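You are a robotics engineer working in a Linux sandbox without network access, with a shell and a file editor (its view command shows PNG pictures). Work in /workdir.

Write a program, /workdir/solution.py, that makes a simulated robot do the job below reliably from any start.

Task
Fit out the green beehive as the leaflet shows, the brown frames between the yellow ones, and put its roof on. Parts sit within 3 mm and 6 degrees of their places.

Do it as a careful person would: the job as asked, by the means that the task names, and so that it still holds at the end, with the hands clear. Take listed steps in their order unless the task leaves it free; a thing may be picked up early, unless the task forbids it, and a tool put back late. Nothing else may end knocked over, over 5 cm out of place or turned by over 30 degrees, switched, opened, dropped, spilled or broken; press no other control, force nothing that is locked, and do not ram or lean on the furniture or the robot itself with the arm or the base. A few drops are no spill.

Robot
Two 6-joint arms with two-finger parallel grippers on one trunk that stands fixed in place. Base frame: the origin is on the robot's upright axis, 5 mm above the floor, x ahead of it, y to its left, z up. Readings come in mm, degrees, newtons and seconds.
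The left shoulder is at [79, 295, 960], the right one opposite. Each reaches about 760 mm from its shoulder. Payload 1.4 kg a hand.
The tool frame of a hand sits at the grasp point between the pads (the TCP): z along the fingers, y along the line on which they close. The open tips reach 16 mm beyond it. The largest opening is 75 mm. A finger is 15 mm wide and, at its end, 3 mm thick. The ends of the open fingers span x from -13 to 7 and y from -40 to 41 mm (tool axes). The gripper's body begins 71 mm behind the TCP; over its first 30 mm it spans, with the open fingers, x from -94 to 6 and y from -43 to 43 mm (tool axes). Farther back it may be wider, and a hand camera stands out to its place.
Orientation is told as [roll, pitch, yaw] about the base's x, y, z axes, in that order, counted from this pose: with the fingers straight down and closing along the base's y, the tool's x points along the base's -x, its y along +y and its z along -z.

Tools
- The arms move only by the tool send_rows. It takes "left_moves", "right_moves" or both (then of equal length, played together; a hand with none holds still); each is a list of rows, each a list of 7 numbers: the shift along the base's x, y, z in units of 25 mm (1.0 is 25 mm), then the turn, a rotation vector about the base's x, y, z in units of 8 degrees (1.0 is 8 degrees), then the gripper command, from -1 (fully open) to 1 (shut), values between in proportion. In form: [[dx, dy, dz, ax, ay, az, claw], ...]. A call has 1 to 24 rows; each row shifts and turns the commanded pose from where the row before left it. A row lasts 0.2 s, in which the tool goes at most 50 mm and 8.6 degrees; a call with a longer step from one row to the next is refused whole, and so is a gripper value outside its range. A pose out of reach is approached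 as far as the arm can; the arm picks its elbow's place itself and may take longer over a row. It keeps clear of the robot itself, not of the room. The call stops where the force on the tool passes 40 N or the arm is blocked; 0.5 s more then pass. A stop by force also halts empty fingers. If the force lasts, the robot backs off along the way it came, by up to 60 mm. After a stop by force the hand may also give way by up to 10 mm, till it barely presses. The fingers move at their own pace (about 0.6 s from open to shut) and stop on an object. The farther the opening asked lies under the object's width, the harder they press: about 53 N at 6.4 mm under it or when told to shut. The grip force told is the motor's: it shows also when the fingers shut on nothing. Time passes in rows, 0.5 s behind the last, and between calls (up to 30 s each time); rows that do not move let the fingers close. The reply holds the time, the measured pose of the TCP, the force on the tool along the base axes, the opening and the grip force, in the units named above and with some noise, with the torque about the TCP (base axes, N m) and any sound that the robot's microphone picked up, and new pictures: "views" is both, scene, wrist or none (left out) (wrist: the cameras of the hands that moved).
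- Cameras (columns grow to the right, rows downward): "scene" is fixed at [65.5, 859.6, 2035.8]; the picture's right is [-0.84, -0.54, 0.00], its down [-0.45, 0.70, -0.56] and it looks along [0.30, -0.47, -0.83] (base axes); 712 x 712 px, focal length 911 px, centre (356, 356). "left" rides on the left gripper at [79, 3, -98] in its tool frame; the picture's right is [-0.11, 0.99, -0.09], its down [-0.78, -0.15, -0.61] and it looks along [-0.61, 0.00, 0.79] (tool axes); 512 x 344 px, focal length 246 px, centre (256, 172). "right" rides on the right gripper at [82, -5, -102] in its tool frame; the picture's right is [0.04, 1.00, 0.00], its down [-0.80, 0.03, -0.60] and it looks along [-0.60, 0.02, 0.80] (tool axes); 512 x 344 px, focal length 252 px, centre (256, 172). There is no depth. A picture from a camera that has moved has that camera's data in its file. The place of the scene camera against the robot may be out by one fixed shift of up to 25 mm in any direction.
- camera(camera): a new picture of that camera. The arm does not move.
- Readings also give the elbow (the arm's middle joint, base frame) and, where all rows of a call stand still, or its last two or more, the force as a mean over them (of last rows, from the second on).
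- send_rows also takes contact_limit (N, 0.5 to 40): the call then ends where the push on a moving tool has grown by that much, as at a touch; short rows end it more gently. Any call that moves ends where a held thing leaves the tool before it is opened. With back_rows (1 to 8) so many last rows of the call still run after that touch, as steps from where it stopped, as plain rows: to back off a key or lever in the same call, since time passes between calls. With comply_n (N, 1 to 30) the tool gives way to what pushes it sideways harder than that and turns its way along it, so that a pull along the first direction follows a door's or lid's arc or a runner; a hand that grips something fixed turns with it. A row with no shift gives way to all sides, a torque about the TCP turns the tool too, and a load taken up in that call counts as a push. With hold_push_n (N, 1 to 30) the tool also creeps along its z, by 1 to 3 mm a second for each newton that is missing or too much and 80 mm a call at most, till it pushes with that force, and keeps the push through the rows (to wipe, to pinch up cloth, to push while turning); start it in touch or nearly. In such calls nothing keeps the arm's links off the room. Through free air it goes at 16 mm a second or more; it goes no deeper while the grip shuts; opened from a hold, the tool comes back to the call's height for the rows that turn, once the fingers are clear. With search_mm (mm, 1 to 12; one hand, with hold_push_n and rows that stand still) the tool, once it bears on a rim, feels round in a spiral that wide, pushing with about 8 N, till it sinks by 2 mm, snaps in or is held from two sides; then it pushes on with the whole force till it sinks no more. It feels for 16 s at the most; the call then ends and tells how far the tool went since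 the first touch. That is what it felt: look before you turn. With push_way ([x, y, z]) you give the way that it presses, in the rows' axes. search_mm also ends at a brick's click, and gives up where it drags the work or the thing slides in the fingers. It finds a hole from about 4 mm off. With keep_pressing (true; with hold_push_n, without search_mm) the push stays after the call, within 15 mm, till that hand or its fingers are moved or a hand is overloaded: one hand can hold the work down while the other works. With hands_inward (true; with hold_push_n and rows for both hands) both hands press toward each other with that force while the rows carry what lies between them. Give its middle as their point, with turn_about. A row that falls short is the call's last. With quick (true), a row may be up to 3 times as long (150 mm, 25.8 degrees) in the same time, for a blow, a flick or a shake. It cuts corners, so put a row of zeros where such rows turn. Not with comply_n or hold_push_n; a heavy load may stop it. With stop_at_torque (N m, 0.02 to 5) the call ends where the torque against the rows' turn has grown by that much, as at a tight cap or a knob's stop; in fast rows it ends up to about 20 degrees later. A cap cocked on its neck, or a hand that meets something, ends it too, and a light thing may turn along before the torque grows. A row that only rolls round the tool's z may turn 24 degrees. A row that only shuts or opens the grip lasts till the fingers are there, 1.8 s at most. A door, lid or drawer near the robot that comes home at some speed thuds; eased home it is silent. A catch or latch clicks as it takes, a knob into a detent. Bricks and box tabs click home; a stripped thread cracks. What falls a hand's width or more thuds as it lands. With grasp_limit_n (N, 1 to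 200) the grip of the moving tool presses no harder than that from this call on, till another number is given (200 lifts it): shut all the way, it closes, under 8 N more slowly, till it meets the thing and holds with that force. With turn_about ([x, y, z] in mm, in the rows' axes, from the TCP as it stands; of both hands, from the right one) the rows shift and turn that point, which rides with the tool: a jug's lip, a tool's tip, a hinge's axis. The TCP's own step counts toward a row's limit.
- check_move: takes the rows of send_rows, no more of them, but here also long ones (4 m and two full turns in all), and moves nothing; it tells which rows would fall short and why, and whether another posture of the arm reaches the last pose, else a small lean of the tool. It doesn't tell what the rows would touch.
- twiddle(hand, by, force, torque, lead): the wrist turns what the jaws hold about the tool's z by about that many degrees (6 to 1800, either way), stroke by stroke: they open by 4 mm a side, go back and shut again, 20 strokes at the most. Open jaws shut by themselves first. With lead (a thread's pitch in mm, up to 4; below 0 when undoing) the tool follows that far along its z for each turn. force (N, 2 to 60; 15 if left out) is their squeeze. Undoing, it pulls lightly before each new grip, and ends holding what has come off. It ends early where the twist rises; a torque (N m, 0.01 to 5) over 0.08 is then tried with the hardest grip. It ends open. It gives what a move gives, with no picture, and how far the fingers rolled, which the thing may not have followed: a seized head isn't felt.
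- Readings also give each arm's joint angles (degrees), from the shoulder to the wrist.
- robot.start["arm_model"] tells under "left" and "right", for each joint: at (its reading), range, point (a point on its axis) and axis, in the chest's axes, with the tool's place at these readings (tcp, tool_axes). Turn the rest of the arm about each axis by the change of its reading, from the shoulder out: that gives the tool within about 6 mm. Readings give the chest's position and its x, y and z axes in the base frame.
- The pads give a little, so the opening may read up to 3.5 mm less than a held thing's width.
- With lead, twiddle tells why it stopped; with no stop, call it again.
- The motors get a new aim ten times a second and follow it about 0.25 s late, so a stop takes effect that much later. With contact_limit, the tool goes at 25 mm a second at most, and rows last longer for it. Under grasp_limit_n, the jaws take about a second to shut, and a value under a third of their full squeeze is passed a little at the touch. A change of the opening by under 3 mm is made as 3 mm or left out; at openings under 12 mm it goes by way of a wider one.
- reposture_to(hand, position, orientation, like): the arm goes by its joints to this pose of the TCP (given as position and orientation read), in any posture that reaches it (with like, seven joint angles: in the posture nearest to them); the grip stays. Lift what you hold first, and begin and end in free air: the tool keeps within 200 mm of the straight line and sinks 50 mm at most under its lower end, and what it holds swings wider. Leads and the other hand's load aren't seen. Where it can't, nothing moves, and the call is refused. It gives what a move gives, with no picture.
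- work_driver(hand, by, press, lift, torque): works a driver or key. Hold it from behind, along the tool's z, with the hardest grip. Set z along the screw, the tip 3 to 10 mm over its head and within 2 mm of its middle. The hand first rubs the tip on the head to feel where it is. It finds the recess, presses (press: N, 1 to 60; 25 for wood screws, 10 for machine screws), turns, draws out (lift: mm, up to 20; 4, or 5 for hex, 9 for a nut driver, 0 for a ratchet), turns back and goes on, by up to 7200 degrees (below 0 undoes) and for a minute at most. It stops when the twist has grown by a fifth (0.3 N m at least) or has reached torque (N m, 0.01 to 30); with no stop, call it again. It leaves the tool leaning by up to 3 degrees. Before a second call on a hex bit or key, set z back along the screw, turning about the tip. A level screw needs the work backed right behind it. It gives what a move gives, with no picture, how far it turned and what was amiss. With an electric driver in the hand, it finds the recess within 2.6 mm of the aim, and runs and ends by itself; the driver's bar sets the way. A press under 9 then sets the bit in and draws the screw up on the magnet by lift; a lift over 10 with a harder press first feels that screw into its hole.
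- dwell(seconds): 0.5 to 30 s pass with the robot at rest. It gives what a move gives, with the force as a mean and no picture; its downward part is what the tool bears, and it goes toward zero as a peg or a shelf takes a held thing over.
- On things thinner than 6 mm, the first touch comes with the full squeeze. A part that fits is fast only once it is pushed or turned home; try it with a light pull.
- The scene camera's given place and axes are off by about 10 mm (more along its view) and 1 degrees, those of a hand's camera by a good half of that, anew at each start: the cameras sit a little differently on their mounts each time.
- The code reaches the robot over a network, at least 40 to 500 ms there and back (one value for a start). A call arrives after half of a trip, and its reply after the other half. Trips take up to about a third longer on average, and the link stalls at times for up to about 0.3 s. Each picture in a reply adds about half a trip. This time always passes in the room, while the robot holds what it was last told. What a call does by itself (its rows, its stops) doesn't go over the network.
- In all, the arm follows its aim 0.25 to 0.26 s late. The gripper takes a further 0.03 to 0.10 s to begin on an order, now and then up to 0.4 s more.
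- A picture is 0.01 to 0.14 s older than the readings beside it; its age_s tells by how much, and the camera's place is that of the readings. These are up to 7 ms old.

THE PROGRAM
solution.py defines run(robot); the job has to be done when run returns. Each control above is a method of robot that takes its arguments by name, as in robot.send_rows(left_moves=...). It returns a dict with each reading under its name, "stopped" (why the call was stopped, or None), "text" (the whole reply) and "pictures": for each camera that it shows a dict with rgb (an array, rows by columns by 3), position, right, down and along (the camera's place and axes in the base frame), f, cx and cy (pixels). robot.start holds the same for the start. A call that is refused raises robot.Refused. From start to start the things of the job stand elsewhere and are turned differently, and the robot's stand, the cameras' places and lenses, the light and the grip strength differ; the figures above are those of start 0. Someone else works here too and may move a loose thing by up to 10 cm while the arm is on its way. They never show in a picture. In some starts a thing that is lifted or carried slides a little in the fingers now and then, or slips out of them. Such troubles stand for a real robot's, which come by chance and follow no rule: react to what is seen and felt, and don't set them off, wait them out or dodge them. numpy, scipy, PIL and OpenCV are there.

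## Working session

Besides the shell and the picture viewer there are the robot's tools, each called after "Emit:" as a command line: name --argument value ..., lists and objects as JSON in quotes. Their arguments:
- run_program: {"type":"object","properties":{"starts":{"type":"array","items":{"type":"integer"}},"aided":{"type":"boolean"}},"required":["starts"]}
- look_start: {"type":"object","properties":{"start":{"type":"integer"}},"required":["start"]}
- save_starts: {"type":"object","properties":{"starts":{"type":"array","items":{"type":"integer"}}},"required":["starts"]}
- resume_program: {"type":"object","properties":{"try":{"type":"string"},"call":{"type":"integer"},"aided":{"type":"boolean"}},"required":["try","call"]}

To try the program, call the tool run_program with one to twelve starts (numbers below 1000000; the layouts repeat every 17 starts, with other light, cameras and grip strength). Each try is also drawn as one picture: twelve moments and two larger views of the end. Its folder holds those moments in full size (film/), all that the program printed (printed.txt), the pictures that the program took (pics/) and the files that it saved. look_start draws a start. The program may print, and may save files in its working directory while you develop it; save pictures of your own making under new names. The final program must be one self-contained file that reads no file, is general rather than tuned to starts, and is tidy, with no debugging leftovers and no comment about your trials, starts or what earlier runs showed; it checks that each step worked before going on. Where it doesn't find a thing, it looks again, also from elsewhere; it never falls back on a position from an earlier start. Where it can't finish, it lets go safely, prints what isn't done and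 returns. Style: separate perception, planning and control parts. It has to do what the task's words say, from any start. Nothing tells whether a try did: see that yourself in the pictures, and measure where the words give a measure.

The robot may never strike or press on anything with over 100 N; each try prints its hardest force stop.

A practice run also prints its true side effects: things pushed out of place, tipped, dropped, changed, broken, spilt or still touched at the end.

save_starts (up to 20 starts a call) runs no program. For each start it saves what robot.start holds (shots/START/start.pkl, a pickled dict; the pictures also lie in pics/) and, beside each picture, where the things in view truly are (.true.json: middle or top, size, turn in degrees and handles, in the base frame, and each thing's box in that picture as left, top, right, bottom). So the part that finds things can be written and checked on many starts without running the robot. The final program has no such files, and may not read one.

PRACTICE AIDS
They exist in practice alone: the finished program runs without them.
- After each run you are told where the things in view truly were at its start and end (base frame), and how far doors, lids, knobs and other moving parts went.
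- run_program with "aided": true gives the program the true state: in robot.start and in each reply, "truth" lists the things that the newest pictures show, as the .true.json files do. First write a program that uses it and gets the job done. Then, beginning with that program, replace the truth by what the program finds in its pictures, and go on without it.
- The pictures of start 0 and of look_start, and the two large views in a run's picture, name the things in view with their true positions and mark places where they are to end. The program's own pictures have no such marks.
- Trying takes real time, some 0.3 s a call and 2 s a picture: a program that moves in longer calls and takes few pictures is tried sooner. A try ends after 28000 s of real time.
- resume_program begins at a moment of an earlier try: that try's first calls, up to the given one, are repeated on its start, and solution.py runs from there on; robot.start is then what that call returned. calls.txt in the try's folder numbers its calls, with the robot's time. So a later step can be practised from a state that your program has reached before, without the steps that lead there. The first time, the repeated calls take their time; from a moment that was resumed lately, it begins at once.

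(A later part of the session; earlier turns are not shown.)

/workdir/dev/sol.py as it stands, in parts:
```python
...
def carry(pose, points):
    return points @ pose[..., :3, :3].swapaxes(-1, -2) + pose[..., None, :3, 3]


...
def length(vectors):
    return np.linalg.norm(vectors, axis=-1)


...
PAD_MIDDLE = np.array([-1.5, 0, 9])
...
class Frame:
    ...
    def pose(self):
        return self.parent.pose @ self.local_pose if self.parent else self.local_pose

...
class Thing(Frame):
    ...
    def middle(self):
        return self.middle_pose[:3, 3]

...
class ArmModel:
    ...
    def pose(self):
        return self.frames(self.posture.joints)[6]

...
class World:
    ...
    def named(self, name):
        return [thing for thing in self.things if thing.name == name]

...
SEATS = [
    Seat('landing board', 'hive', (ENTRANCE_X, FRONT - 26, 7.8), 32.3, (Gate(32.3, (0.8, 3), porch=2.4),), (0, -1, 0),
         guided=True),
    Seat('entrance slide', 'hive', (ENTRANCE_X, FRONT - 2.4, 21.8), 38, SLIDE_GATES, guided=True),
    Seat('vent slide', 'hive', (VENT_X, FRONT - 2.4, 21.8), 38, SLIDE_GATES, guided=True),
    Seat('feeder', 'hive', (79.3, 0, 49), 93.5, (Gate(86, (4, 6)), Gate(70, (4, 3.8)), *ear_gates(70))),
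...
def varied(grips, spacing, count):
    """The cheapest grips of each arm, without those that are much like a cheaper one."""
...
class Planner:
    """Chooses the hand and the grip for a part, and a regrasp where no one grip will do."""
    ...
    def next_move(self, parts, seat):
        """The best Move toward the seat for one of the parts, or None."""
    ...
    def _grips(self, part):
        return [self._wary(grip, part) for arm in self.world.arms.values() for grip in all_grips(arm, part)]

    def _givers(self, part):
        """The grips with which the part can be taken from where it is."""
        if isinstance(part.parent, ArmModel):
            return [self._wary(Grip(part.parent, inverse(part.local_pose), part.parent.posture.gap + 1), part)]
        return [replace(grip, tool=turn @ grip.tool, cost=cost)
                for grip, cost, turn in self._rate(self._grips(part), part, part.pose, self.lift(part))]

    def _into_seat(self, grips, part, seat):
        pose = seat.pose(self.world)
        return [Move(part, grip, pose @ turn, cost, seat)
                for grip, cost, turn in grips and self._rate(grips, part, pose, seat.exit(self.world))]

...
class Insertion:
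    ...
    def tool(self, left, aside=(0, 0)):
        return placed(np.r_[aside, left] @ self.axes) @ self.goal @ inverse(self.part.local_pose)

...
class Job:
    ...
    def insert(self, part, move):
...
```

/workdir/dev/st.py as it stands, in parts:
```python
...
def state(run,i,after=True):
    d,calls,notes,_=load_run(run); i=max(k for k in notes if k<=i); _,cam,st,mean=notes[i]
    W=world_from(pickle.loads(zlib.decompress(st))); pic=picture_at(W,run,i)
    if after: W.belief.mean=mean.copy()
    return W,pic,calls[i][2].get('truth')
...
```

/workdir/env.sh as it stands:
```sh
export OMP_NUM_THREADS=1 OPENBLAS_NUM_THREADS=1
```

```bash
cd /workdir; sed -n 380,700p src/d_vision.py; cat dev/tr.py dev/exp.py build.py dev/ed.py
```

```text
    def __init__(self, tracker, thing, pictures, least_share=0.58):
        self.world, self.tracker, self.thing, self.least_share = tracker.world, tracker, thing, least_share
        self.step = 2 + thing.shape.radius / 18
        start = self.world.save()
        thing.put(np.eye(4), np.zeros(6))
        self.group = {member: member.pose for member in self.world.family(thing)}
        self.world.restore(start)
        self.scene = [(other, other.pose) for other in self.world.known() if other not in self.group]
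        self.cameras = {}
        for picture in pictures:
            with self.world.at(picture.postures):
                self.cameras[picture] = picture.pose
        self.world.restore(start)

    def find(self, area=WORK_AREA, rests=UPRIGHT, beacon=None, spots=None):
        """Puts the thing where the pictures show it and returns True, or changes nothing.

        `rests` are the ways in which it may lie on the table. It is sought at `spots`, or else where the
        colour of `beacon` shows, which is the thing itself or the one in its middle.
        """
        fits = []
        for guess, views in self._guesses(area, rests, beacon or self.thing, spots):
            about = placed(carry(guess, self.thing.shape.core[None] * self.thing.scale)[0])
            fits += [self._fit(pose, views) for pose in (guess, about @ turned(2, np.pi) @ inverse(about) @ guess)]
            if max(support.share for support, _ in fits) > 0.72:
                break
        return self._take_best(fits)

    def find_shifted(self):
        """Like `find`, for a thing that somebody has pushed along the table."""
        rest, spacing = self.thing.pose, 10 * self.step
        shifts = np.arange(-round(110 / spacing), round(110 / spacing) + 1) * spacing
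        guesses = [self._best_pose(self.thing.middle + shift, rest, [0]) for shift in grid(shifts, shifts, [0])]
        return self._take_best([self._fit(pose, views) for score, pose, views in
                                sorted(guesses, key=lambda guess: -guess[0])[:2] if score > 0.1])

    def _take_best(self, fits):
        fits = [fit for fit in fits if fit[0].share > self.least_share and fit[0].found > 15]
        if fits:
            self.world.restore(max(fits, key=lambda fit: fit[0].merit)[1])
            for member in self.group:
                member.misses = 0
        return bool(fits)

    def _fit(self, guess, views):
        """The support that a guess finds, and the belief that would follow from it."""
        world, thing, start = self.world, self.thing, self.world.save()
        for _ in range(2):
            world.restore(start)
            thing.put(guess, np.array([1, 1, 0, 0, 0, 0]) * (2 + thing.shape.radius / 20) + (0, 0, 0, 0, 0, 6))
            support = total(total(self.tracker.absorb(picture, list(self.group)).values()) for picture in views)
            guess, fitted = thing.pose, world.save()
            if not 0.45 < support.share < 0.72:
                break
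        if self._fill(guess, views) < 0.3 or self._cuts_into_others(guess):
            support = Support()
        world.restore(start)
        return support, fitted

    def _fill(self, pose, views):
        """From 0 to 1: how well the colours within the outline are those of the thing."""
        thing, votes = self.thing, [0]
        points = carry(pose, grid(*np.linspace(*thing.shape.bounds, 9)[1:-1].T) * thing.scale)
        for picture in views:
            camera = self.cameras[picture]
            seen = points[picture.shows(carry(inverse(camera), points))]
            rays = unit(seen - camera[:3, 3])
            far, behind, _ = cast_rays(camera[:3, 3], rays, self.scene)
            near, surfaces, _ = cast_rays(camera[:3, 3], rays, [(member, pose @ place)
                                                                for member, place in self.group.items()])
            votes += list(picture.rather(picture.looks_at(seen, camera), surfaces, behind)[near < far - 1])
        return np.mean(votes)

    def _cuts_into_others(self, pose):
        return any(overlap(self.thing, pose, other, place) > 3 for other, place in self.scene)

    def _guesses(self, area, rests, beacon, spots):
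        """Likely poses, the better ones sooner, each with the pictures that show it well."""
        ranked = [spots or self._spots(beacon, rest @ self.group[beacon], area) for rest in rests]
        for first in range(0, 12, 3):
            guesses = [self._best_pose(spot, rest) for rest, spots in zip(rests, ranked)
                       for spot in spots[first:first + 3]]
            for score, pose, views in sorted(guesses, key=lambda guess: -guess[0])[:3]:
                if score > 0.1:
                    yield pose, views

    def _spots(self, thing, pose, area):
        """Places where the colour of the thing's first solid shows at that solid's height."""
        shape, surface = thing.shape, 2 * thing.shape.material[0]
        corners = carry(pose, grid(*zip(shape.low[0], shape.high[0])) * thing.scale)
        xs, ys = (np.arange(low, high, self.CELL) for low, high in area.T)
        points = grid(xs, ys, [corners[:, 2].max()])
        votes, counts = np.zeros(len(points)), np.full(len(points), 0.5)
        for picture, camera in self.cameras.items():
            index = np.flatnonzero(picture.shows(carry(inverse(camera), points)))
            ways = points[index] - camera[:3, 3]
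            depths, behind, _ = cast_rays(camera[:3, 3], unit(ways), self.scene)
            looks, open_to_view = picture.looks_at(points[index], camera), depths > length(ways) - 3
            own = np.maximum(picture.likeness(looks, surface), 0.5 * picture.likeness(looks, surface + 1))
            votes[index] += open_to_view * own / (own + 2 * picture.likeness(looks, behind) + 0.1)
            counts[index] += open_to_view
        size = np.sqrt(np.ptp(corners[:, :2], axis=0).prod())
        inner, outer = (np.divide(*(cv2.GaussianBlur(sums.reshape(len(xs), -1), (0, 0), blur / self.CELL).ravel()
                                    for sums in (votes, counts))) for blur in (size / 3, size))
        # The more of the kit is known, the less likely the rest lies far outside of it.
        beyond = self.world.overhang(points) - 40 * (len(self.world.things) - len(self.scene))
        heat, spots = (inner - outer) * np.interp(beyond, (0, 100), (1, 0.3)), []
        while len(spots) < 12 and heat.max() > 0.006:
            spots.append(points[heat.argmax()])
            heat[length(points - spots[-1]) < 0.5 * size + 15] = 0
        return spots

    def _best_views(self, spot):
        """Four pictures that show the spot large, and from different sides."""
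        pictures, cameras = list(self.cameras), np.array(list(self.cameras.values()))
        round_it = spot + grid((-1, 0, 1), (-1, 0, 1), [0]) * self.thing.shape.radius / 2
        ways = cameras[:, :3, 3] - spot
        worth = np.array([picture.sees(round_it, camera, self.scene).mean() ** 2 * picture.focal
                          for picture, camera in self.cameras.items()]) / length(ways) * (0.5 + unit(ways)[:, 2])
        views = []
        while len(views) < 4 and worth.max() > 0:
            views.append(pictures[worth.argmax()])
            worth *= np.minimum(length(unit(ways) - unit(ways)[worth.argmax()]) / 0.7, 1)
        return views

    def _best_pose(self, spot, rest, headings=np.arange(0, 360, 15) * DEG):
        """Tries the headings and a grid of shifts round the spot."""
        shape, views, step = self.thing.shape, self._best_views(spot), self.step
        shifts = grid(range(-5, 6), range(-5, 6), [0]) * step
        rest = placed(carry(rest, shape.core[None] * self.thing.scale)[0] * (-1, -1, 0)) @ rest
        symmetric = (shape.kind == POST).all() and abs(rest[2, 2]) > 0.9
        best = 0, None, views
        for heading in headings[:1 if symmetric else None]:
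            pose = placed(spot * (1, 1, 0)) @ turned(2, heading) @ rest
            members = [(member, pose @ place) for member, place in self.group.items()]
            found, expected = np.zeros(len(shifts)), 6
            for picture in views[:3]:
                camera = self.cameras[picture]
                width = np.clip(0.8 * step * picture.focal / length(spot - camera[:3, 3]), 2.5, 7)
                for member, place in members:
                    outline = Outline(picture, camera, member, place, members + self.scene, width, 2 * width)
                    if len(outline.points):
                        seen = carry(inverse(camera), carry(place, outline.points * member.scale) + shifts[:, None])
                        found += rough_scores(outline, picture.pixels(seen), width)
                        expected += outline.weights.sum()
            if found.max() / expected > best[0]:
                best = found.max() / expected, placed(shifts[found.argmax()]) @ pose, views
        return best


class Inventory:
    """Finds the whole kit as it is laid out before the job."""

    ORDER = ('hive', 'crown board', 'feeder', 'rack', 'roof', 'landing board', 'feed bung', 'cell plug',
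             'entrance slide', 'vent slide', 'holder', 'float')
    HANGING = (0.6, 1.5, 0.5, 0.2, 0.4, 0.6)

    def __init__(self, eyes):
        self.eyes, self.world, self.tracker = eyes, eyes.world, eyes.tracker
        self.first_doubt = self.world.belief.cov.copy()

    def missing(self):
        return [name for name in self.ORDER if not self.world[name].known]

    def complete(self, pictures, least_share):
        searches = {'rack': self._find_rack, 'entrance slide': self._find_slide, 'vent slide': self._find_slide,
                    'holder': self._find_holder}
        for name in self.missing():
            found = searches.get(name, Finder.find)(Finder(self.tracker, self.world[name], pictures, least_share))
            self.world.note_table()
            if found and name in ('hive', 'rack'):
                self._refit(pictures)
        self._refit(pictures)

    def _refit(self, pictures):
        """Searching reads the same pictures many times, so the belief is built anew from one reading."""
        self.world.belief.cov = self.first_doubt.copy()
        for thing in self.world.known():
            if thing.parent is self.world['rack']:
                thing.put(thing.parent.pose @ thing.anchor, self.HANGING, thing.parent, thing.middle_pose)
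            else:
                thing.loosen((2, 2, 0.7, 1, 1, 2) if 'slide' in thing.name else (5, 5, 0, 0, 0, 2))
        for picture in sorted(pictures, key=self._edge_count, reverse=True):
            self.tracker.absorb(picture, least_share=0.55)
        self.eyes.learn_colours(pictures)

    def _edge_count(self, picture):
        with self.world.at(picture.postures):
            return sum(outline.weights.sum() for outline in self.tracker.outlines(picture, self.world.known()))

    def _find_rack(self, finder):
        rack, frames, excluder = finder.thing, self.world.named('any frame'), self.world['excluder']
        rack.put(np.eye(4), np.zeros(6))
        for part, place in zip(frames + [excluder], [(-76, 0, 20), (-38, 0, 20), (38, 0, 20), (76, 0, 20), (0, 0, 9)]):
            part.put(placed(np.multiply(place, part.scale)), self.HANGING, rack)
        rack.anchor = None
        if not Finder(self.tracker, rack, finder.cameras, finder.least_share).find(beacon=excluder):
            return False
        frames.sort(key=lambda frame: self._yellowness(frame, finder.cameras))
        for frame, name in zip(frames, ['brood frame'] * 2 + ['honey frame'] * 2):
            frame.name = name
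        return True

    def _yellowness(self, frame, cameras):
        points = carry(frame.pose, grid((-3, 3), range(-50, 51, 10), [106]) * frame.scale)
        scene, votes = [(thing, thing.pose) for thing in self.world.known()], [0]
        yellow, brown = 2 * MATERIAL_INDEX['yellow'], 2 * MATERIAL_INDEX['brown']
        for picture, camera in cameras.items():
            looks = picture.looks_at(points[picture.sees(points, camera, scene)], camera)
            votes += list(picture.rather(looks, yellow, brown) - picture.rather(looks, brown, yellow))
        return np.mean(votes)

    def _slides(self):
        return [thing for thing in self.world.known() if 'slide' in thing.name]

    def _find_slide(self, finder):
        """The slides stand near each other on the holder's base, in its slot or beside it."""
        raised = placed([6 * Z])
        return any(finder.find(around(slide.middle, 90), raised) for slide in self._slides()) \
            or finder.find(rests=raised)

    def _find_holder(self, finder):
        """The holder is dark, but it must be under the slides, so less evidence will do."""
        slides, finder.least_share = self._slides(), 0.42
        if not slides or not finder.find(spots=[np.mean([slide.middle for slide in slides], 0) * (1, 1, 0.3)]):
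            return False
        for slide in slides:
            slide.put(slide.pose, (1, 1, 0.7, 1, 1, 2), finder.thing)
        return True


class Eyes:
    """Takes pictures and keeps the belief up to date with them."""

    def __init__(self, robot, world):
        self.robot, self.world, self.tracker = robot, world, Tracker(world)
        told = world.base.pose @ read_camera(robot.start['pictures']['scene'])
        world.scene_camera.put(told, (14, 14, 18, 0.8, 0.8, 0.8), world.base)
        self.palettes, self.unseen = {}, set()

    def learn_colours(self, pictures):
        for carrier in {picture.carrier for picture in pictures}:
            taken = [picture for picture in pictures if picture.carrier is carrier]
            self.palettes[carrier] = find_palette(self.world, taken)
            for picture in taken:
                picture.surface_mean[2:] = self.palettes[carrier][2:]

    def shoot(self, camera):
        postures = {hand: arm.posture for hand, arm in self.world.arms.items()}
        return {**self.robot.camera(camera=camera)['pictures'][camera], 'camera': camera, 'postures': postures}

    def develop(self, shot):
        arm = self.world.arms.get(shot['camera'])
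        carrier, mount = (arm, arm.camera_mount) if arm else (self.world.scene_camera, np.eye(4))
        picture = Picture(shot, carrier, mount, shot['postures'], self.palettes.get(carrier, SURFACE_MEAN))
        with self.world.at(picture.postures):
            picture.hide_robot(self.world)
            picture.learn_table_colour()
        return picture

    def picture(self, camera):
        return self.develop(self.shoot(camera))

    def look(self, arm, needed=()):
        """Takes in a picture from the arm's camera. The needed things are sought harder than the others."""
        picture = self.picture(arm.hand)
        supports = self._follow(picture, self.world.known(), needed)
        strays = []
        for thing, support in supports.items():
            if support.under(0.38):
                thing.misses += 1
            elif support.share > 0.48:
                thing.misses = 0
            if thing.parent is None and thing.misses < 4 and support.under(0.55 if thing in needed else 0.35):
                strays.append(thing)
        if strays:
            self._find_shifted(strays, [picture, self.picture('scene')])
        return supports

    def check_table(self):
        """Lets the scene camera tell what has been moved. It is too far off to refine the rest."""
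        picture, start = self.picture('scene'), self.world.save()
        supports = self.tracker.absorb(picture)
        self.world.restore(start)
        unseen = {thing for thing, support in supports.items() if thing.parent is None and support.under(0.35)}
        self._find_shifted(unseen - self.unseen, [picture])
        self.unseen = unseen

    def find_again(self, thing, pictures):
        """Whether the pictures show the thing, be it in its old place or not."""
        start = self.world.save()
        support = total(self._follow(picture, self.world.known(), thing.stack).get(thing, Support())
                        for picture in pictures[1:])
        if support.share > 0.55:
            thing.misses = 0
            return True
        self.world.restore(start)
        finder = Finder(self.tracker, thing, pictures)
        return finder.find_shifted() or finder.find(around(thing.middle, 200))

    def _follow(self, picture, things, needed):
        world, start = self.world, self.world.save()
        supports, best = self.tracker.absorb(picture, things), world.save()
        for amount in (3, 10):
            doubtful = [thing for thing in needed if supports.get(thing, Support()).under(0.62)]
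            if doubtful:
                world.restore(start)
                for thing in doubtful:
                    thing.stir(amount)
                trial = self.tracker.absorb(picture, things)
                before, after = (total(each.get(thing, Support()) for thing in doubtful) for each in (supports, trial))
                if after.share > max(before.share + 0.07, 0.5) and after.found > before.found:
                    supports, best = trial, world.save()
        world.restore(best)
        return supports

    def _find_shifted(self, things, pictures):
        for thing in things:
            was = thing.middle
            found = Finder(self.tracker, thing, pictures).find_shifted()
            trace('shifted?', thing.name, len(pictures), found, (thing.middle - was).round())

_U = np.array([1, 1, 1, DEG, DEG, DEG])
_OUT = open('trace.txt', 'w', buffering=1)
def _p(*a): print(*a, file=_OUT)
def _f(v): return '[' + ' '.join(f'{x:.1f}' for x in np.ravel(v)) + ']'
def _miss(part, goal):
    m = placed(part.shape.middle * part.scale); return _f(twist_of(inverse(goal @ m) @ part.pose @ m) / _U)
def _now(): return round(next(c[2]['time'] for c in ROBOT.calls[::-1] if isinstance(c[2], dict) and 'time' in c[2]))
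_W0 = _time.time()
def trace(what, *a):
    n = len(ROBOT.calls) - 1; tilt = lambda g: f"{g.arm.hand[0]}{np.degrees(np.arctan2(-g.tool[2,0],-g.tool[2,2])):.0f} w{g.width:.0f} {_f(carry(g.tool, PAD_MIDDLE[None]))}"
    if what == 'nudge': EVENTS.append((n, what, a[0].name, a[1], a[2], a[3], a[0].joints - a[1], a[4]))
    elif a and isinstance(a[0], Insertion):
        o = a[0].offsets(a[1]); t = twist_of(inverse(a[0].seat.pose(a[0].hand.world)) @ a[0].part.pose @ inverse(a[0].goal) @ a[0].seat.pose(a[0].hand.world))[3:] / DEG
        EVENTS.append((n, what, SEATS.index(a[0].seat), o, t))
        _p(n, '   ', what, _f(o.mean(0)), _f(t), f'max {o[:, 2].max():.1f}', '' if 'lined' in what else LAST[0])
    elif what == 'move': m = a[0]; _p(n, 'MOVE', m and (m.part.name, tilt(m.grip), round(float(m.cost), 1), 'seat' if m.seat else tilt(m.taker) if m.taker else 'table'), 'cpu', round(_time.process_time()), 'sim', _now(), 'wall', round(_time.time() - _W0))
    elif what in ('before grasp', 'lifted'): _p(n, '  ', what, _f(twist_of(inverse(a[1].arm.pose) @ a[0].pose @ a[1].tool) / _U), 'gap', a[1].arm.posture.gap, LAST[0])
    elif what == 'seated': _p(n, '  SEATED', a[0].name, _miss(a[0], a[1].pose_for(a[0], a[2])), LAST[0])
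    else: _p(n, what, *a)
    if what in ('move', 'SETBACK'): _dump()
LAST = ['']
_follow = Eyes._follow
def _logged_follow(self, picture, things, needed):
    before = pickle.dumps(state_of(self.world)); s = _follow(self, picture, things, needed)
    NOTES.append((len(ROBOT.calls) - 1, getattr(picture.carrier, 'hand', 'scene'), _zlib.compress(before, 1), self.world.belief.mean.copy()))
    LAST[0] = ' '.join(f'{t.name[:5]}:{u.share:.2f}/{u.expected:.0f}' for t, u in s.items() if t in needed or u.under(.5))
    return s
Eyes._follow = _logged_follow
def state_of(W):
    ref = lambda p: None if p is None else p.hand if isinstance(p, ArmModel) else W.things.index(p)
    return dict(mean=W.belief.mean, cov=W.belief.cov[np.triu_indices(len(W.belief.mean))], things=[(t.name, ref(t.parent), t.anchor, t.misses) for t in W.things], table=W.table, scene=W.scene_camera.anchor,
                arms={h: (a.posture.joints, a.posture.gap, a.posture.play, a.camera_mount, a.posture.strain) for h, a in W.arms.items()})
import os
_S = int(os.getcwd().rsplit('start', 1)[1])
_PLAN = {3: range(3), 9: range(3), 11: range(3), 13: range(3), 4: range(3), 2: range(3, 10), 14: range(3, 10), 15: range(5, 8), 0: range(3, 9),
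         1: range(10, 14), 7: range(10, 14), 12: range(10, 14)}
SIM_LIMIT = 900
def _exp_run(self):
    self.survey()
    for k in _PLAN.get(_S % 17, range(14)):
        if not self.accomplish(SEATS[k]) and any(self.world.held_by(a) for a in self.hands): return
    for arm in self.hands:
        with suppress(Setback): self.park(arm)
Job.run = _exp_run; Job.ATTEMPTS = 3
import sys,glob
s=''.join(open(f).read() for f in sorted(glob.glob('/workdir/src/*.py')))
open('/workdir/dev/sol.py','w').write(s)
if len(sys.argv)>1:
    for f in sys.argv[1:]:
        if f!='final': s+='\n\n'+open('/workdir/dev/'+f+'.py').read()
    open('/workdir/solution.py','w').write(s)
import glob
def rep(f,*pairs):
    p=glob.glob(f'/workdir/src/{f}_*.py')[0] if len(f)==1 else f
    s=open(p).read()
    for a,b in zip(pairs[::2],pairs[1::2]):
        assert s.count(a)==1,(s.count(a),a)
        s=s.replace(a,b)
    open(p,'w').write(s)
def span(f,a,b,new):
    p=glob.glob(f'/workdir/src/{f}_*.py')[0] if len(f)==1 else f
    s=open(p).read(); assert s.count(a)==1,(s.count(a),a)
    i=s.index(a); j=s.index(b,i) if b else len(s)
    open(p,'w').write(s[:i]+new+s[j:])
```

```bash
cd /workdir; for s in 53 54 56 57 60; do echo "== $s"; grep -n -E "SETBACK|MOVE|shifted" runs/015_start$s/trace.txt | cut -d: -f2- | cut -c1-130 | tail -14; done
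```

```text
== 53
870 MOVE None cpu 170 sim 1208 wall 1724
870 SETBACK no way to bring the roof to its place
870 MOVE None cpu 170 sim 1208 wall 1724
870 SETBACK no way to bring the roof to its place
870 MOVE None cpu 170 sim 1208 wall 1724
870 SETBACK no way to bring the roof to its place
870 MOVE None cpu 171 sim 1208 wall 1725
870 SETBACK no way to bring the roof to its place
870 MOVE None cpu 171 sim 1208 wall 1725
870 SETBACK no way to bring the roof to its place
870 MOVE None cpu 171 sim 1208 wall 1725
870 SETBACK no way to bring the roof to its place
870 MOVE None cpu 172 sim 1208 wall 1726
870 SETBACK no way to bring the roof to its place
== 54
1393 SETBACK the roof is not where it was
1405 MOVE ('roof', 'r74 w19 [-31.3 0.2 53.7]', 6.4, 'seat') cpu 277 sim 2171 wall 3079
1415 SETBACK the roof is not where it was
1426 MOVE ('roof', 'r74 w19 [-31.1 0.2 53.8]', 11.5, 'seat') cpu 279 sim 2226 wall 3150
1441 SETBACK the roof is not where it was
1452 MOVE ('roof', 'r74 w19 [-31.2 0.3 53.8]', 18.4, 'seat') cpu 283 sim 2292 wall 3233
1467 SETBACK the roof is not where it was
1478 MOVE ('roof', 'r73 w19 [-31.6 0.3 53.7]', 27.4, 'seat') cpu 287 sim 2356 wall 3315
1496 shifted? hive 2 True [ 1.  0. -0.]
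1617 SETBACK the roof does not go in
1617 MOVE ('roof', 'r72 w19 [-30.6 -0.0 50.9]', 38.3, 'seat') cpu 301 sim 2507 wall 3584
1628 SETBACK the roof is not where it was
1640 MOVE ('roof', 'r72 w19 [-30.5 -1.2 50.4]', 51.3, 'seat') cpu 305 sim 2566 wall 3658
1650 SETBACK the roof is not where it was
== 56
467 MOVE None cpu 127 sim 971 wall 1249
467 SETBACK no way to bring the float to its place
467 MOVE None cpu 132 sim 971 wall 1255
467 SETBACK no way to bring the float to its place
467 MOVE None cpu 136 sim 971 wall 1260
467 SETBACK no way to bring the float to its place
467 MOVE None cpu 140 sim 971 wall 1265
467 SETBACK no way to bring the float to its place
467 MOVE None cpu 144 sim 971 wall 1269
467 SETBACK no way to bring the float to its place
467 MOVE None cpu 147 sim 971 wall 1273
467 SETBACK no way to bring the float to its place
467 MOVE None cpu 151 sim 971 wall 1277
467 SETBACK no way to bring the float to its place
== 57
990 MOVE None cpu 196 sim 1474 wall 2088
990 SETBACK no way to bring the honey frame to its place
990 MOVE None cpu 202 sim 1474 wall 2094
990 SETBACK no way to bring the honey frame to its place
990 MOVE None cpu 208 sim 1474 wall 2100
990 SETBACK no way to bring the honey frame to its place
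990 MOVE None cpu 214 sim 1474 wall 2107
990 SETBACK no way to bring the honey frame to its place
990 MOVE None cpu 220 sim 1474 wall 2113
990 SETBACK no way to bring the honey frame to its place
990 MOVE None cpu 226 sim 1474 wall 2120
990 SETBACK no way to bring the honey frame to its place
990 MOVE None cpu 232 sim 1474 wall 2128
990 SETBACK no way to bring the honey frame to its place
== 60
556 MOVE ('float', 'r36 w12 [0.0 0.0 70.5]', 1.2, 'seat') cpu 134 sim 942 wall 1317
602 SETBACK the float does not sit right
602 MOVE ('float', 'r32 w12 [0.0 0.0 70.4]', 1.0, 'seat') cpu 142 sim 1018 wall 1407
608 SETBACK the float is not where it was
616 MOVE None cpu 153 sim 1048 wall 1440
616 SETBACK no way to bring the float to its place
616 MOVE None cpu 156 sim 1048 wall 1444
616 SETBACK no way to bring the float to its place
616 MOVE None cpu 160 sim 1048 wall 1450
616 SETBACK no way to bring the float to its place
616 MOVE None cpu 164 sim 1048 wall 1453
616 SETBACK no way to bring the float to its place
616 MOVE None cpu 168 sim 1048 wall 1457
616 SETBACK no way to bring the float to its place
```

```bash
cd /workdir; cat dev/st.py | head -50; cat tmp/t; cat tmp/tz.py; cat dev/log.py
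```

```text
import sys,zlib,functools; sys.path.insert(0,'/workdir/dev')
from rp import *
@functools.cache
def load_run(run):
    d=glob.glob(f'/workdir/runs/{run}')[0]; L=pickle.load(open(d+'/log.pkl','rb')); notes={}
    files={c:sorted(glob.glob(f'{d}/pics/*_{c}.png'),key=lambda f:int(f.split('/')[-1].split('_')[0])) for c in('left','right','scene')}
    for _,_,r in L['calls']:
        if isinstance(r,dict):
            for c,p in r['pictures'].items(): p['file']=files[c].pop(0) if files[c] else None
    with open(d+'/notes.pkl','rb') as f:
        while True:
            try: n=pickle.load(f)
            except EOFError: break
            notes[n[0]]=n
    return d,L['calls'],notes,L['events']
def world_from(st):
    W=World(); n=len(st['mean']); W.belief.mean=st['mean'].copy(); c=np.zeros((n,n)); c[np.triu_indices(n)]=st['cov']; W.belief.cov=c+c.T-np.diag(np.diag(c))
    for t,(name,p,a,m) in zip(W.things,st['things']): t.name,t.anchor,t.misses=name,a,m; t.parent=None if p is None else W.arms[p] if isinstance(p,str) else W.things[p]
    W.table=st['table']; W.scene_camera.anchor=st['scene']; W.scene_camera.parent=W.base
    for h,(j,g,p,m,*x) in st['arms'].items(): W.arms[h].posture=Posture(j,g,p,*x); W.arms[h].camera_mount=m
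    return W
def picture_at(W,run,i):
    d,calls,notes,_=load_run(run); c,p=next(iter(with_rgb(d,i,calls[i][2])['pictures'].items()))
    E=Eyes.__new__(Eyes); E.world=W; E.palettes={}
    return E.develop({**p,'camera':c,'postures':{h:a.posture for h,a in W.arms.items()}})
def state(run,i,after=True):
    d,calls,notes,_=load_run(run); i=max(k for k in notes if k<=i); _,cam,st,mean=notes[i]
    W=world_from(pickle.loads(zlib.decompress(st))); pic=picture_at(W,run,i)
    if after: W.belief.mean=mean.copy()
    return W,pic,calls[i][2].get('truth')
if __name__=='__main__':
    sc=float(sys.argv[1]); ims=[]
    for a in sys.argv[2:]:
        run,i=a.split(':'); W,pic,_=state(run.replace('_','_start'),int(i)); ims.append(overlay(W,pic,sc,mask=False))
    tile(ims,max(1,min(len(ims),int(1600/512/sc))),labels=sys.argv[2:])
#!/bin/bash
awk -v a=$2 -v b=$3 '$1>=a && $1<=b' /workdir/runs/${1/_/_start}/trace.txt | sed 's/  */ /g; s/ cpu.*//' | cut -c1-${4:-125}
import sys; sys.path.insert(0,'/workdir/dev')
from st import *
run=sys.argv[1].replace('_','_start'); d,calls,notes,ev=load_run(run); last={}
for i in range(int(sys.argv[2]),min(len(calls),int(sys.argv[3])+1)):
    r=calls[i][2]
    for t in (r.get('truth') or []) if isinstance(r,dict) else []:
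        if any(k in t['name'] for k in sys.argv[4:]):
            v=(t['centre'],t['yaw'],t['foot_top_z'])
            if last.get(t['name'])!=v: print(i,t['name'],*v)
            last[t['name']]=v
import pickle, time as _time, traceback, zlib as _zlib
class _Logged:
    def __init__(s, robot):
        s.robot, s.start, s.Refused, s.calls = robot, robot.start, robot.Refused, [('start', {}, s.slim(robot.start))]
    @staticmethod
    def slim(r):
        r = dict(r); r['pictures'] = {c: {k: v for k, v in p.items() if k != 'rgb'} for c, p in (r.get('pictures') or {}).items()}; r['wall'] = _time.time(); return r
    def __getattr__(s, name):
        def call(**kw):
            try: r = getattr(s.robot, name)(**kw)
            except s.Refused as e:
                s.calls.append((name, kw, str(e))); print('REFUSED', name, e); raise
            s.calls.append((name, kw, s.slim(r)))
            if r.get('heard') or r.get('stopped'): trace('HEARD/STOPPED', r.get('heard'), r.get('stopped'))
            if r.get('time', 0) > SIM_LIMIT: raise SystemError('sim limit')
            return r
        return call
class _Notes:
    def append(s, note):
        with open('notes.pkl', 'ab') as f: pickle.dump(note, f)
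_run = run
NOTES, EVENTS, SIM_LIMIT = _Notes(), [], 6000
def _dump(): pickle.dump(dict(calls=ROBOT.calls, events=EVENTS), open('log.pkl', 'wb'))
def run(robot):
    global ROBOT
    np.set_printoptions(precision=2, suppress=True, linewidth=170)
    ROBOT = _Logged(robot)
    try: _run(ROBOT)
    except Exception: trace('CRASH', traceback.format_exc()); print(traceback.format_exc()[-300:])
    finally:
        _dump(); print('calls', len(ROBOT.calls), 'cpu', round(_time.process_time()), 'rss', __import__('resource').getrusage(0).ru_maxrss // 1000)
```

```bash
cd /workdir; . ./env.sh; python build.py; tmp/t 015_56 395 467 140 | grep -v "MOVE None\|no way" | tail -12; echo; tmp/t 015_60 556 616 140 | grep -v "MOVE None\|no way"| tail -14; echo; tmp/t 015_57 900 990 140 | grep -v "MOVE None\|no way" | tail -14
```

```text
401 MOVE ('float', 'r32 w12 [0.0 0.0 66.2]', 0.6, 'seat')
416 before grasp [0.3 0.2 0.3 0.0 -0.5 0.2] gap 33.3 float:0.76/132
419 lifted [0.7 0.2 0.6 0.3 -0.9 0.7] gap 10.5 float:0.81/135
425 lookout [ -37. 37. 46. 61. -9. -104.]
433 hover 78.4 aim [0. 0.] [-0.9 0.4 82.2] [-0.0 0.1 0.1] max 82.3 hive:0.81/419 float:0.80/112
433 lined [-0.9 0.5] [-0.9 0.4 82.2] [-0.0 0.1 0.1] max 82.3 
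436 stroke [-0.7 1.0 74.5] [0.1 0.2 0.1] max 74.7 hive:0.80/428 float:0.78/104
441 home [-0.4 2.1 0.2] [0.2 0.0 0.1] max 0.4 hive:0.74/356 float:0.24/10
448 centred [-0.4 0.9 0.4] [0.3 0.1 0.0] max 0.6 hive:0.77/322 float:0.24/10
453 SEATED float [-1.4 4.6 5.6 0.8 0.2 0.0] hive:0.80/498 feede:0.66/135 float:0.24/48
453 SETBACK the float does not sit right

556 MOVE ('float', 'r36 w12 [0.0 0.0 70.5]', 1.2, 'seat')
570 before grasp [0.0 0.2 -1.2 0.0 0.0 -0.1] gap 34.6 float:0.77/118
573 lifted [-1.1 0.1 -1.6 0.1 0.8 -0.2] gap 11.2 float:0.80/98
579 lookout [-18. 55. 43. 48. -51. 109.]
587 hover 83.5 aim [0. 0.] [-1.0 2.0 80.9] [0.4 0.1 -0.0] max 81.3 hive:0.77/386 feede:0.36/61 float:0.65/74
589 lined [-0.6 0.9] [-0.4 0.3 88.0] [-0.2 -0.3 -0.4] max 88.2 
592 stroke [-0.7 2.2 78.2] [0.5 0.2 -0.5] max 78.7 hive:0.75/390 feede:0.43/68 float:0.70/76
597 home [1.0 -0.3 0.0] [-0.4 -0.2 0.0] max 0.4 hive:0.77/296 rack:0.42/31
602 SEATED float [-0.7 3.3 -0.6 1.3 2.2 -0.0] hive:0.81/359 feede:0.60/90 float:0.50/30
602 SETBACK the float does not sit right
602 MOVE ('float', 'r32 w12 [0.0 0.0 70.4]', 1.0, 'seat')
608 SETBACK the float is not where it was

926 before grasp [-0.5 -0.5 0.3 0.3 0.1 -0.2] gap 38.8 honey:0.70/37
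931 MOVE ('honey frame', 'r52 w18 [-0.0 0.0 98.4]', 1.5, 'seat')
940 lookout [ 17. 33. 74. 70. -50. -15.]
948 hover 89.2 aim [0. 0.] [-1.5 -2.6 92.1] [-0.5 -0.1 0.2] max 92.5 hive:0.75/314 brood:0.43/42 honey:0.77/64
952 lined [ 0.4 -0.7] [0.3 -0.7 93.6] [-0.1 -0.6 0.1] max 93.8 
955 stroke [0.7 -2.7 79.7] [-0.4 -0.5 0.1] max 80.2 hive:0.75/330 exclu:0.45/50 brood:0.39/74 honey:0.75/57
959 hover 22.8 aim [0. 0.] [0.9 -0.8 27.8] [-0.1 -0.1 -0.0] max 27.9 hive:0.77/257 honey:0.72/22
968 lined [-0.6 -0.6] [-0.6 -0.7 26.7] [0.2 0.3 -0.0] max 27.0 
972 stroke [-2.0 0.0 18.6] [1.2 0.5 -0.0] max 19.9 hive:0.82/150 honey:0.73/11
975 hover 6.5 aim [0. 0.] [-0.7 -1.3 9.8] [0.4 -0.0 0.1] max 10.2 hive:0.81/194 honey:0.68/9
979 lined [-0.1 -0.8] [-0.2 -0.9 12.1] [0.2 -0.4 -0.1] max 12.4 
982 stroke [0.0 -0.7 1.3] [0.1 -0.5 -0.0] max 1.5 hive:0.81/61
985 home [-0.3 -0.1 -0.6] [0.1 0.0 0.0] max -0.5 hive:0.81/59
990 SEATED honey frame [0.4 -0.4 -0.1 -0.0 -0.0 -0.1] hive:0.78/379 honey:0.75/28
```

```bash
cd /workdir; . ./env.sh; python dev/st.py 1.5 015_56:452 015_56:453 015_60:601 015_60:602; grep -n "MOVE\|SETBACK" runs/015_start57/trace.txt | cut -d: -f2- | cut -c1-100 | sed -n '9,20p'; cat tmp/pf.py
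```

```text
439 SETBACK the feeder does not go in
439 MOVE ('feeder', 'l46 w3 [21.6 -0.3 75.9]', 2.0, 'seat') cpu 114 sim 722 wall 1084
501 MOVE ('float', 'l52 w11 [0.0 0.0 65.0]', 3.3, 'seat') cpu 123 sim 799 wall 1187
561 MOVE ('excluder', 'r56 w12 [0.0 17.5 109.0]', 6.3, 'seat') cpu 129 sim 889 wall 1298
639 MOVE ('brood frame', 'r56 w17 [0.0 0.0 98.3]', 2.8, 'seat') cpu 137 sim 988 wall 1414
703 MOVE ('brood frame', 'r60 w17 [0.0 0.0 98.3]', 3.3, 'seat') cpu 143 sim 1073 wall 1509
810 MOVE ('honey frame', 'r68 w17 [0.0 -17.5 98.2]', 12.7, 'seat') cpu 155 sim 1197 wall 1677
882 SETBACK the honey frame does not go home
882 MOVE ('honey frame', 'r71 w18 [0.7 -18.2 96.4]', 14.7, 'l72 w17 [0.0 -40.8 58.2]') cpu 172 sim 1
907 MOVE ('honey frame', 'l75 w18 [0.2 -40.7 58.6]', 5.8, 'r52 w17 [0.0 0.0 98.2]') cpu 176 sim 1352
931 MOVE ('honey frame', 'r52 w18 [-0.0 0.0 98.4]', 1.5, 'seat') cpu 179 sim 1399 wall 1969
990 MOVE None cpu 190 sim 1474 wall 2082
import sys; sys.path.insert(0,'/workdir/dev')
from tworld import *
tilt=lambda g: f"{g.arm.hand[0]}{np.degrees(np.arctan2(-g.tool[2,0],-g.tool[2,2])):.0f}w{g.width:.0f}"
def setup(s,k):
    W=true_world(s); W.note_table(); P=Planner(W); done=[]
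    for seat in SEATS[:k]:
        c=sorted([t for t in W.named(seat.part) if t not in done],key=lambda t:length(t.middle-W.arms['right'].foot.pose[:3,3]))[0]; c.put(seat.pose(W),np.zeros(6),W[seat.host]); done.append(c)
    seat=SEATS[k]; part=[t for t in W.named(seat.part) if t not in done][0]
    return W,P,seat,part
if __name__=='__main__':
  for a in sys.argv[1:]:
    s,k=map(int,a.split(':')); W,P,seat,part=setup(s,k)
    grips=[g for arm in W.arms.values() for g in all_grips(arm,part)]
    def summary():
        g=sorted(P._givers(part),key=cost_of); m=sorted(P._into_seat(grips,part,seat),key=cost_of)
        return len(g),g and (tilt(g[0]),round(float(g[0].cost),1)),len(m),m and (tilt(m[0].grip),round(float(m[0].cost),1))
    base=summary(); print(a,part.name,part.middle.round(),[round(length((part.middle-x.foot.pose[:3,3])[:2])) for x in W.arms.values()],*base)
    for t in W.known():
        if t.parent is None and t is not part and t.name in HANDLING:
            an=t.anchor; t.anchor=None; r=summary(); t.anchor=an
            if r!=base: print('    without',t.name,*r)
```

View /workdir/tmp/a.png

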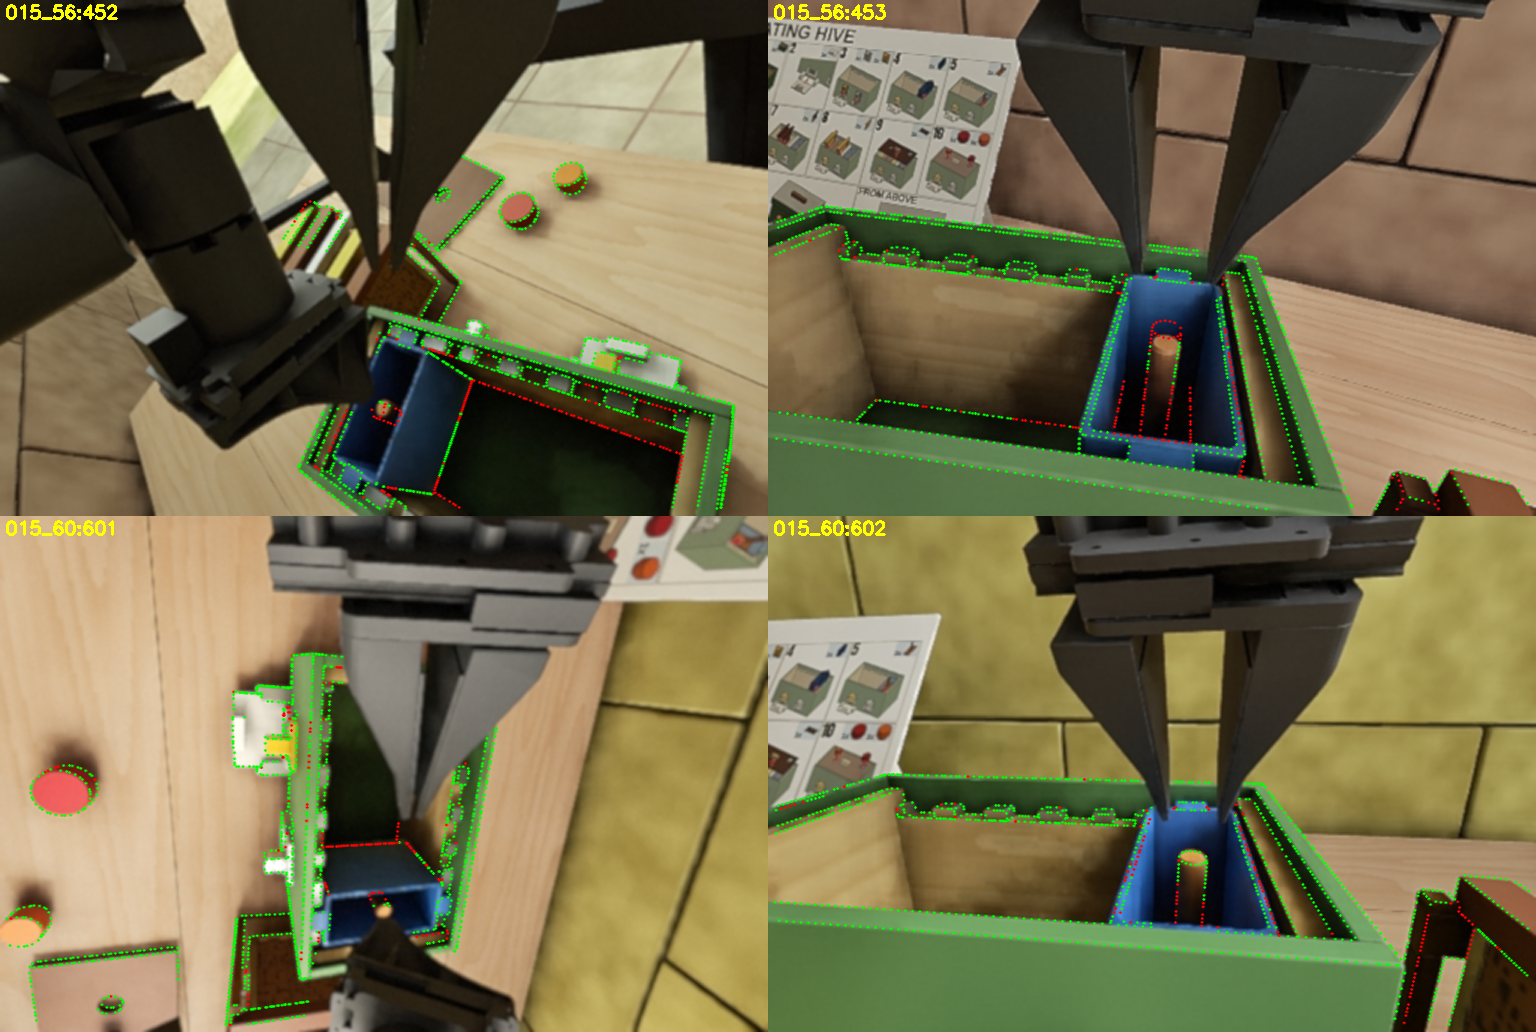

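```bash
cd /workdir; . ./env.sh; cat > tmp/pg.py <<'E'
import sys; sys.path.insert(0,'/workdir/dev')
from st import *
tilt=lambda g: f"{g.arm.hand[0]}{np.degrees(np.arctan2(-g.tool[2,0],-g.tool[2,2])):.0f}w{g.width:.0f}{carry(g.tool,PAD_MIDDLE[None])[0].round()}"
for a in sys.argv[1:]:
    run,i,k=a.split(':'); W,_,_=state(run.replace('_','_start'),int(i)); P=Planner(W); seat=SEATS[int(k)]
    part=[t for t in W.named(seat.part) if t.parent is not W[seat.host]][0]
    h=W['hive'].pose; print(a,'hive',h[:3,3].round(),np.degrees(np.arctan2(h[1,0],h[0,0])).round(),'scale',round(part.scale,2),'seat',seat.pose(W)[:3,3].round(),[round(length((seat.pose(W)[:3,3]-x.foot.pose[:3,3])[:2])) for x in W.arms.values()])
    grips=P._grips(part); g=sorted(P._givers(part),key=cost_of); m=sorted(P._into_seat(grips,part,seat),key=cost_of)
    print(' part',part.middle.round(),[round(length((part.middle-x.foot.pose[:3,3])[:2])) for x in W.arms.values()],len(g),[(tilt(x),round(float(x.cost),1)) for x in varied(g,.3,2)],len(m),[(tilt(x.grip),round(float(x.cost),1)) for x in m[:2]])
    mv=P.next_move([part],seat); print(' ->',mv and (tilt(mv.grip),round(mv.cost,1),'seat' if mv.seat else tilt(mv.taker) if mv.taker else 'table'))
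E
python tmp/pg.py 015_53:870:13 015_57:990:9 015_54:1330:13; grep -n "MOVE\|SETBACK" runs/015_start54/trace.txt | cut -d: -f2- | cut -c1-100 | grep -B1 -A1 roof | head -8; python dev/st.py 1.5 015_54:1392 015_54:1414 015_54:1520 015_54:1521
```

```text
015_53:870:13 hive [ 610. -164.   -0.] -99.0 scale 1.07 seat [ 610. -164.  140.] [711, 568]
 part [627. 248.  33.] [557, 787] 59 [('l20w17[ 0.  0. 56.]', 0.3), ('l40w17[ 0.  0. 56.]', 0.9)] 0 []
 -> None
015_57:990:9 hive [531. 159.   0.] -59.0 scale 0.97 seat [485. 234.  26.] [457, 674]
 part [683. -20.  71.] [724, 671] 0 [] 118 [('l28w17[ 0.  0. 98.]', 3.0), ('l28w17[ 0.  0. 98.]', 3.0)]
 -> None
015_54:1330:13 hive [577.  63.  -0.] -90.0 scale 1.01 seat [577.  63. 132.] [577, 632]
 part [358. -38. 173.] [458, 397] 1 [('r72w19[-30.  -0.  54.]', 0.0)] 8 [('l72w16[15.  0. 53.]', 5.0), ('r72w16[30.  0. 53.]', 5.3)]
 -> ('r72w19[-30.  -0.  54.]', np.float64(2.3), 'seat')
1245 MOVE ('crown board', 'l36 w44 [0.0 0.0 19.8]', 0.9, 'seat') cpu 258 sim 1921 wall 2690
1286 MOVE ('roof', 'l48 w16 [0.0 0.0 53.3]', 12.2, 'r72 w16 [-30.4 0.0 53.3]') cpu 264 sim 1972 wall
1329 MOVE ('roof', 'r72 w19 [-30.1 -0.0 53.7]', 2.3, 'seat') cpu 269 sim 2042 wall 2865
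1382 SETBACK the roof does not go home
1382 MOVE ('roof', 'r74 w19 [-30.5 -0.1 52.7]', 3.4, 'seat') cpu 274 sim 2111 wall 3005
1393 SETBACK the roof is not where it was
1405 MOVE ('roof', 'r74 w19 [-31.3 0.2 53.7]', 6.4, 'seat') cpu 277 sim 2171 wall 3079
1415 SETBACK the roof is not where it was
```

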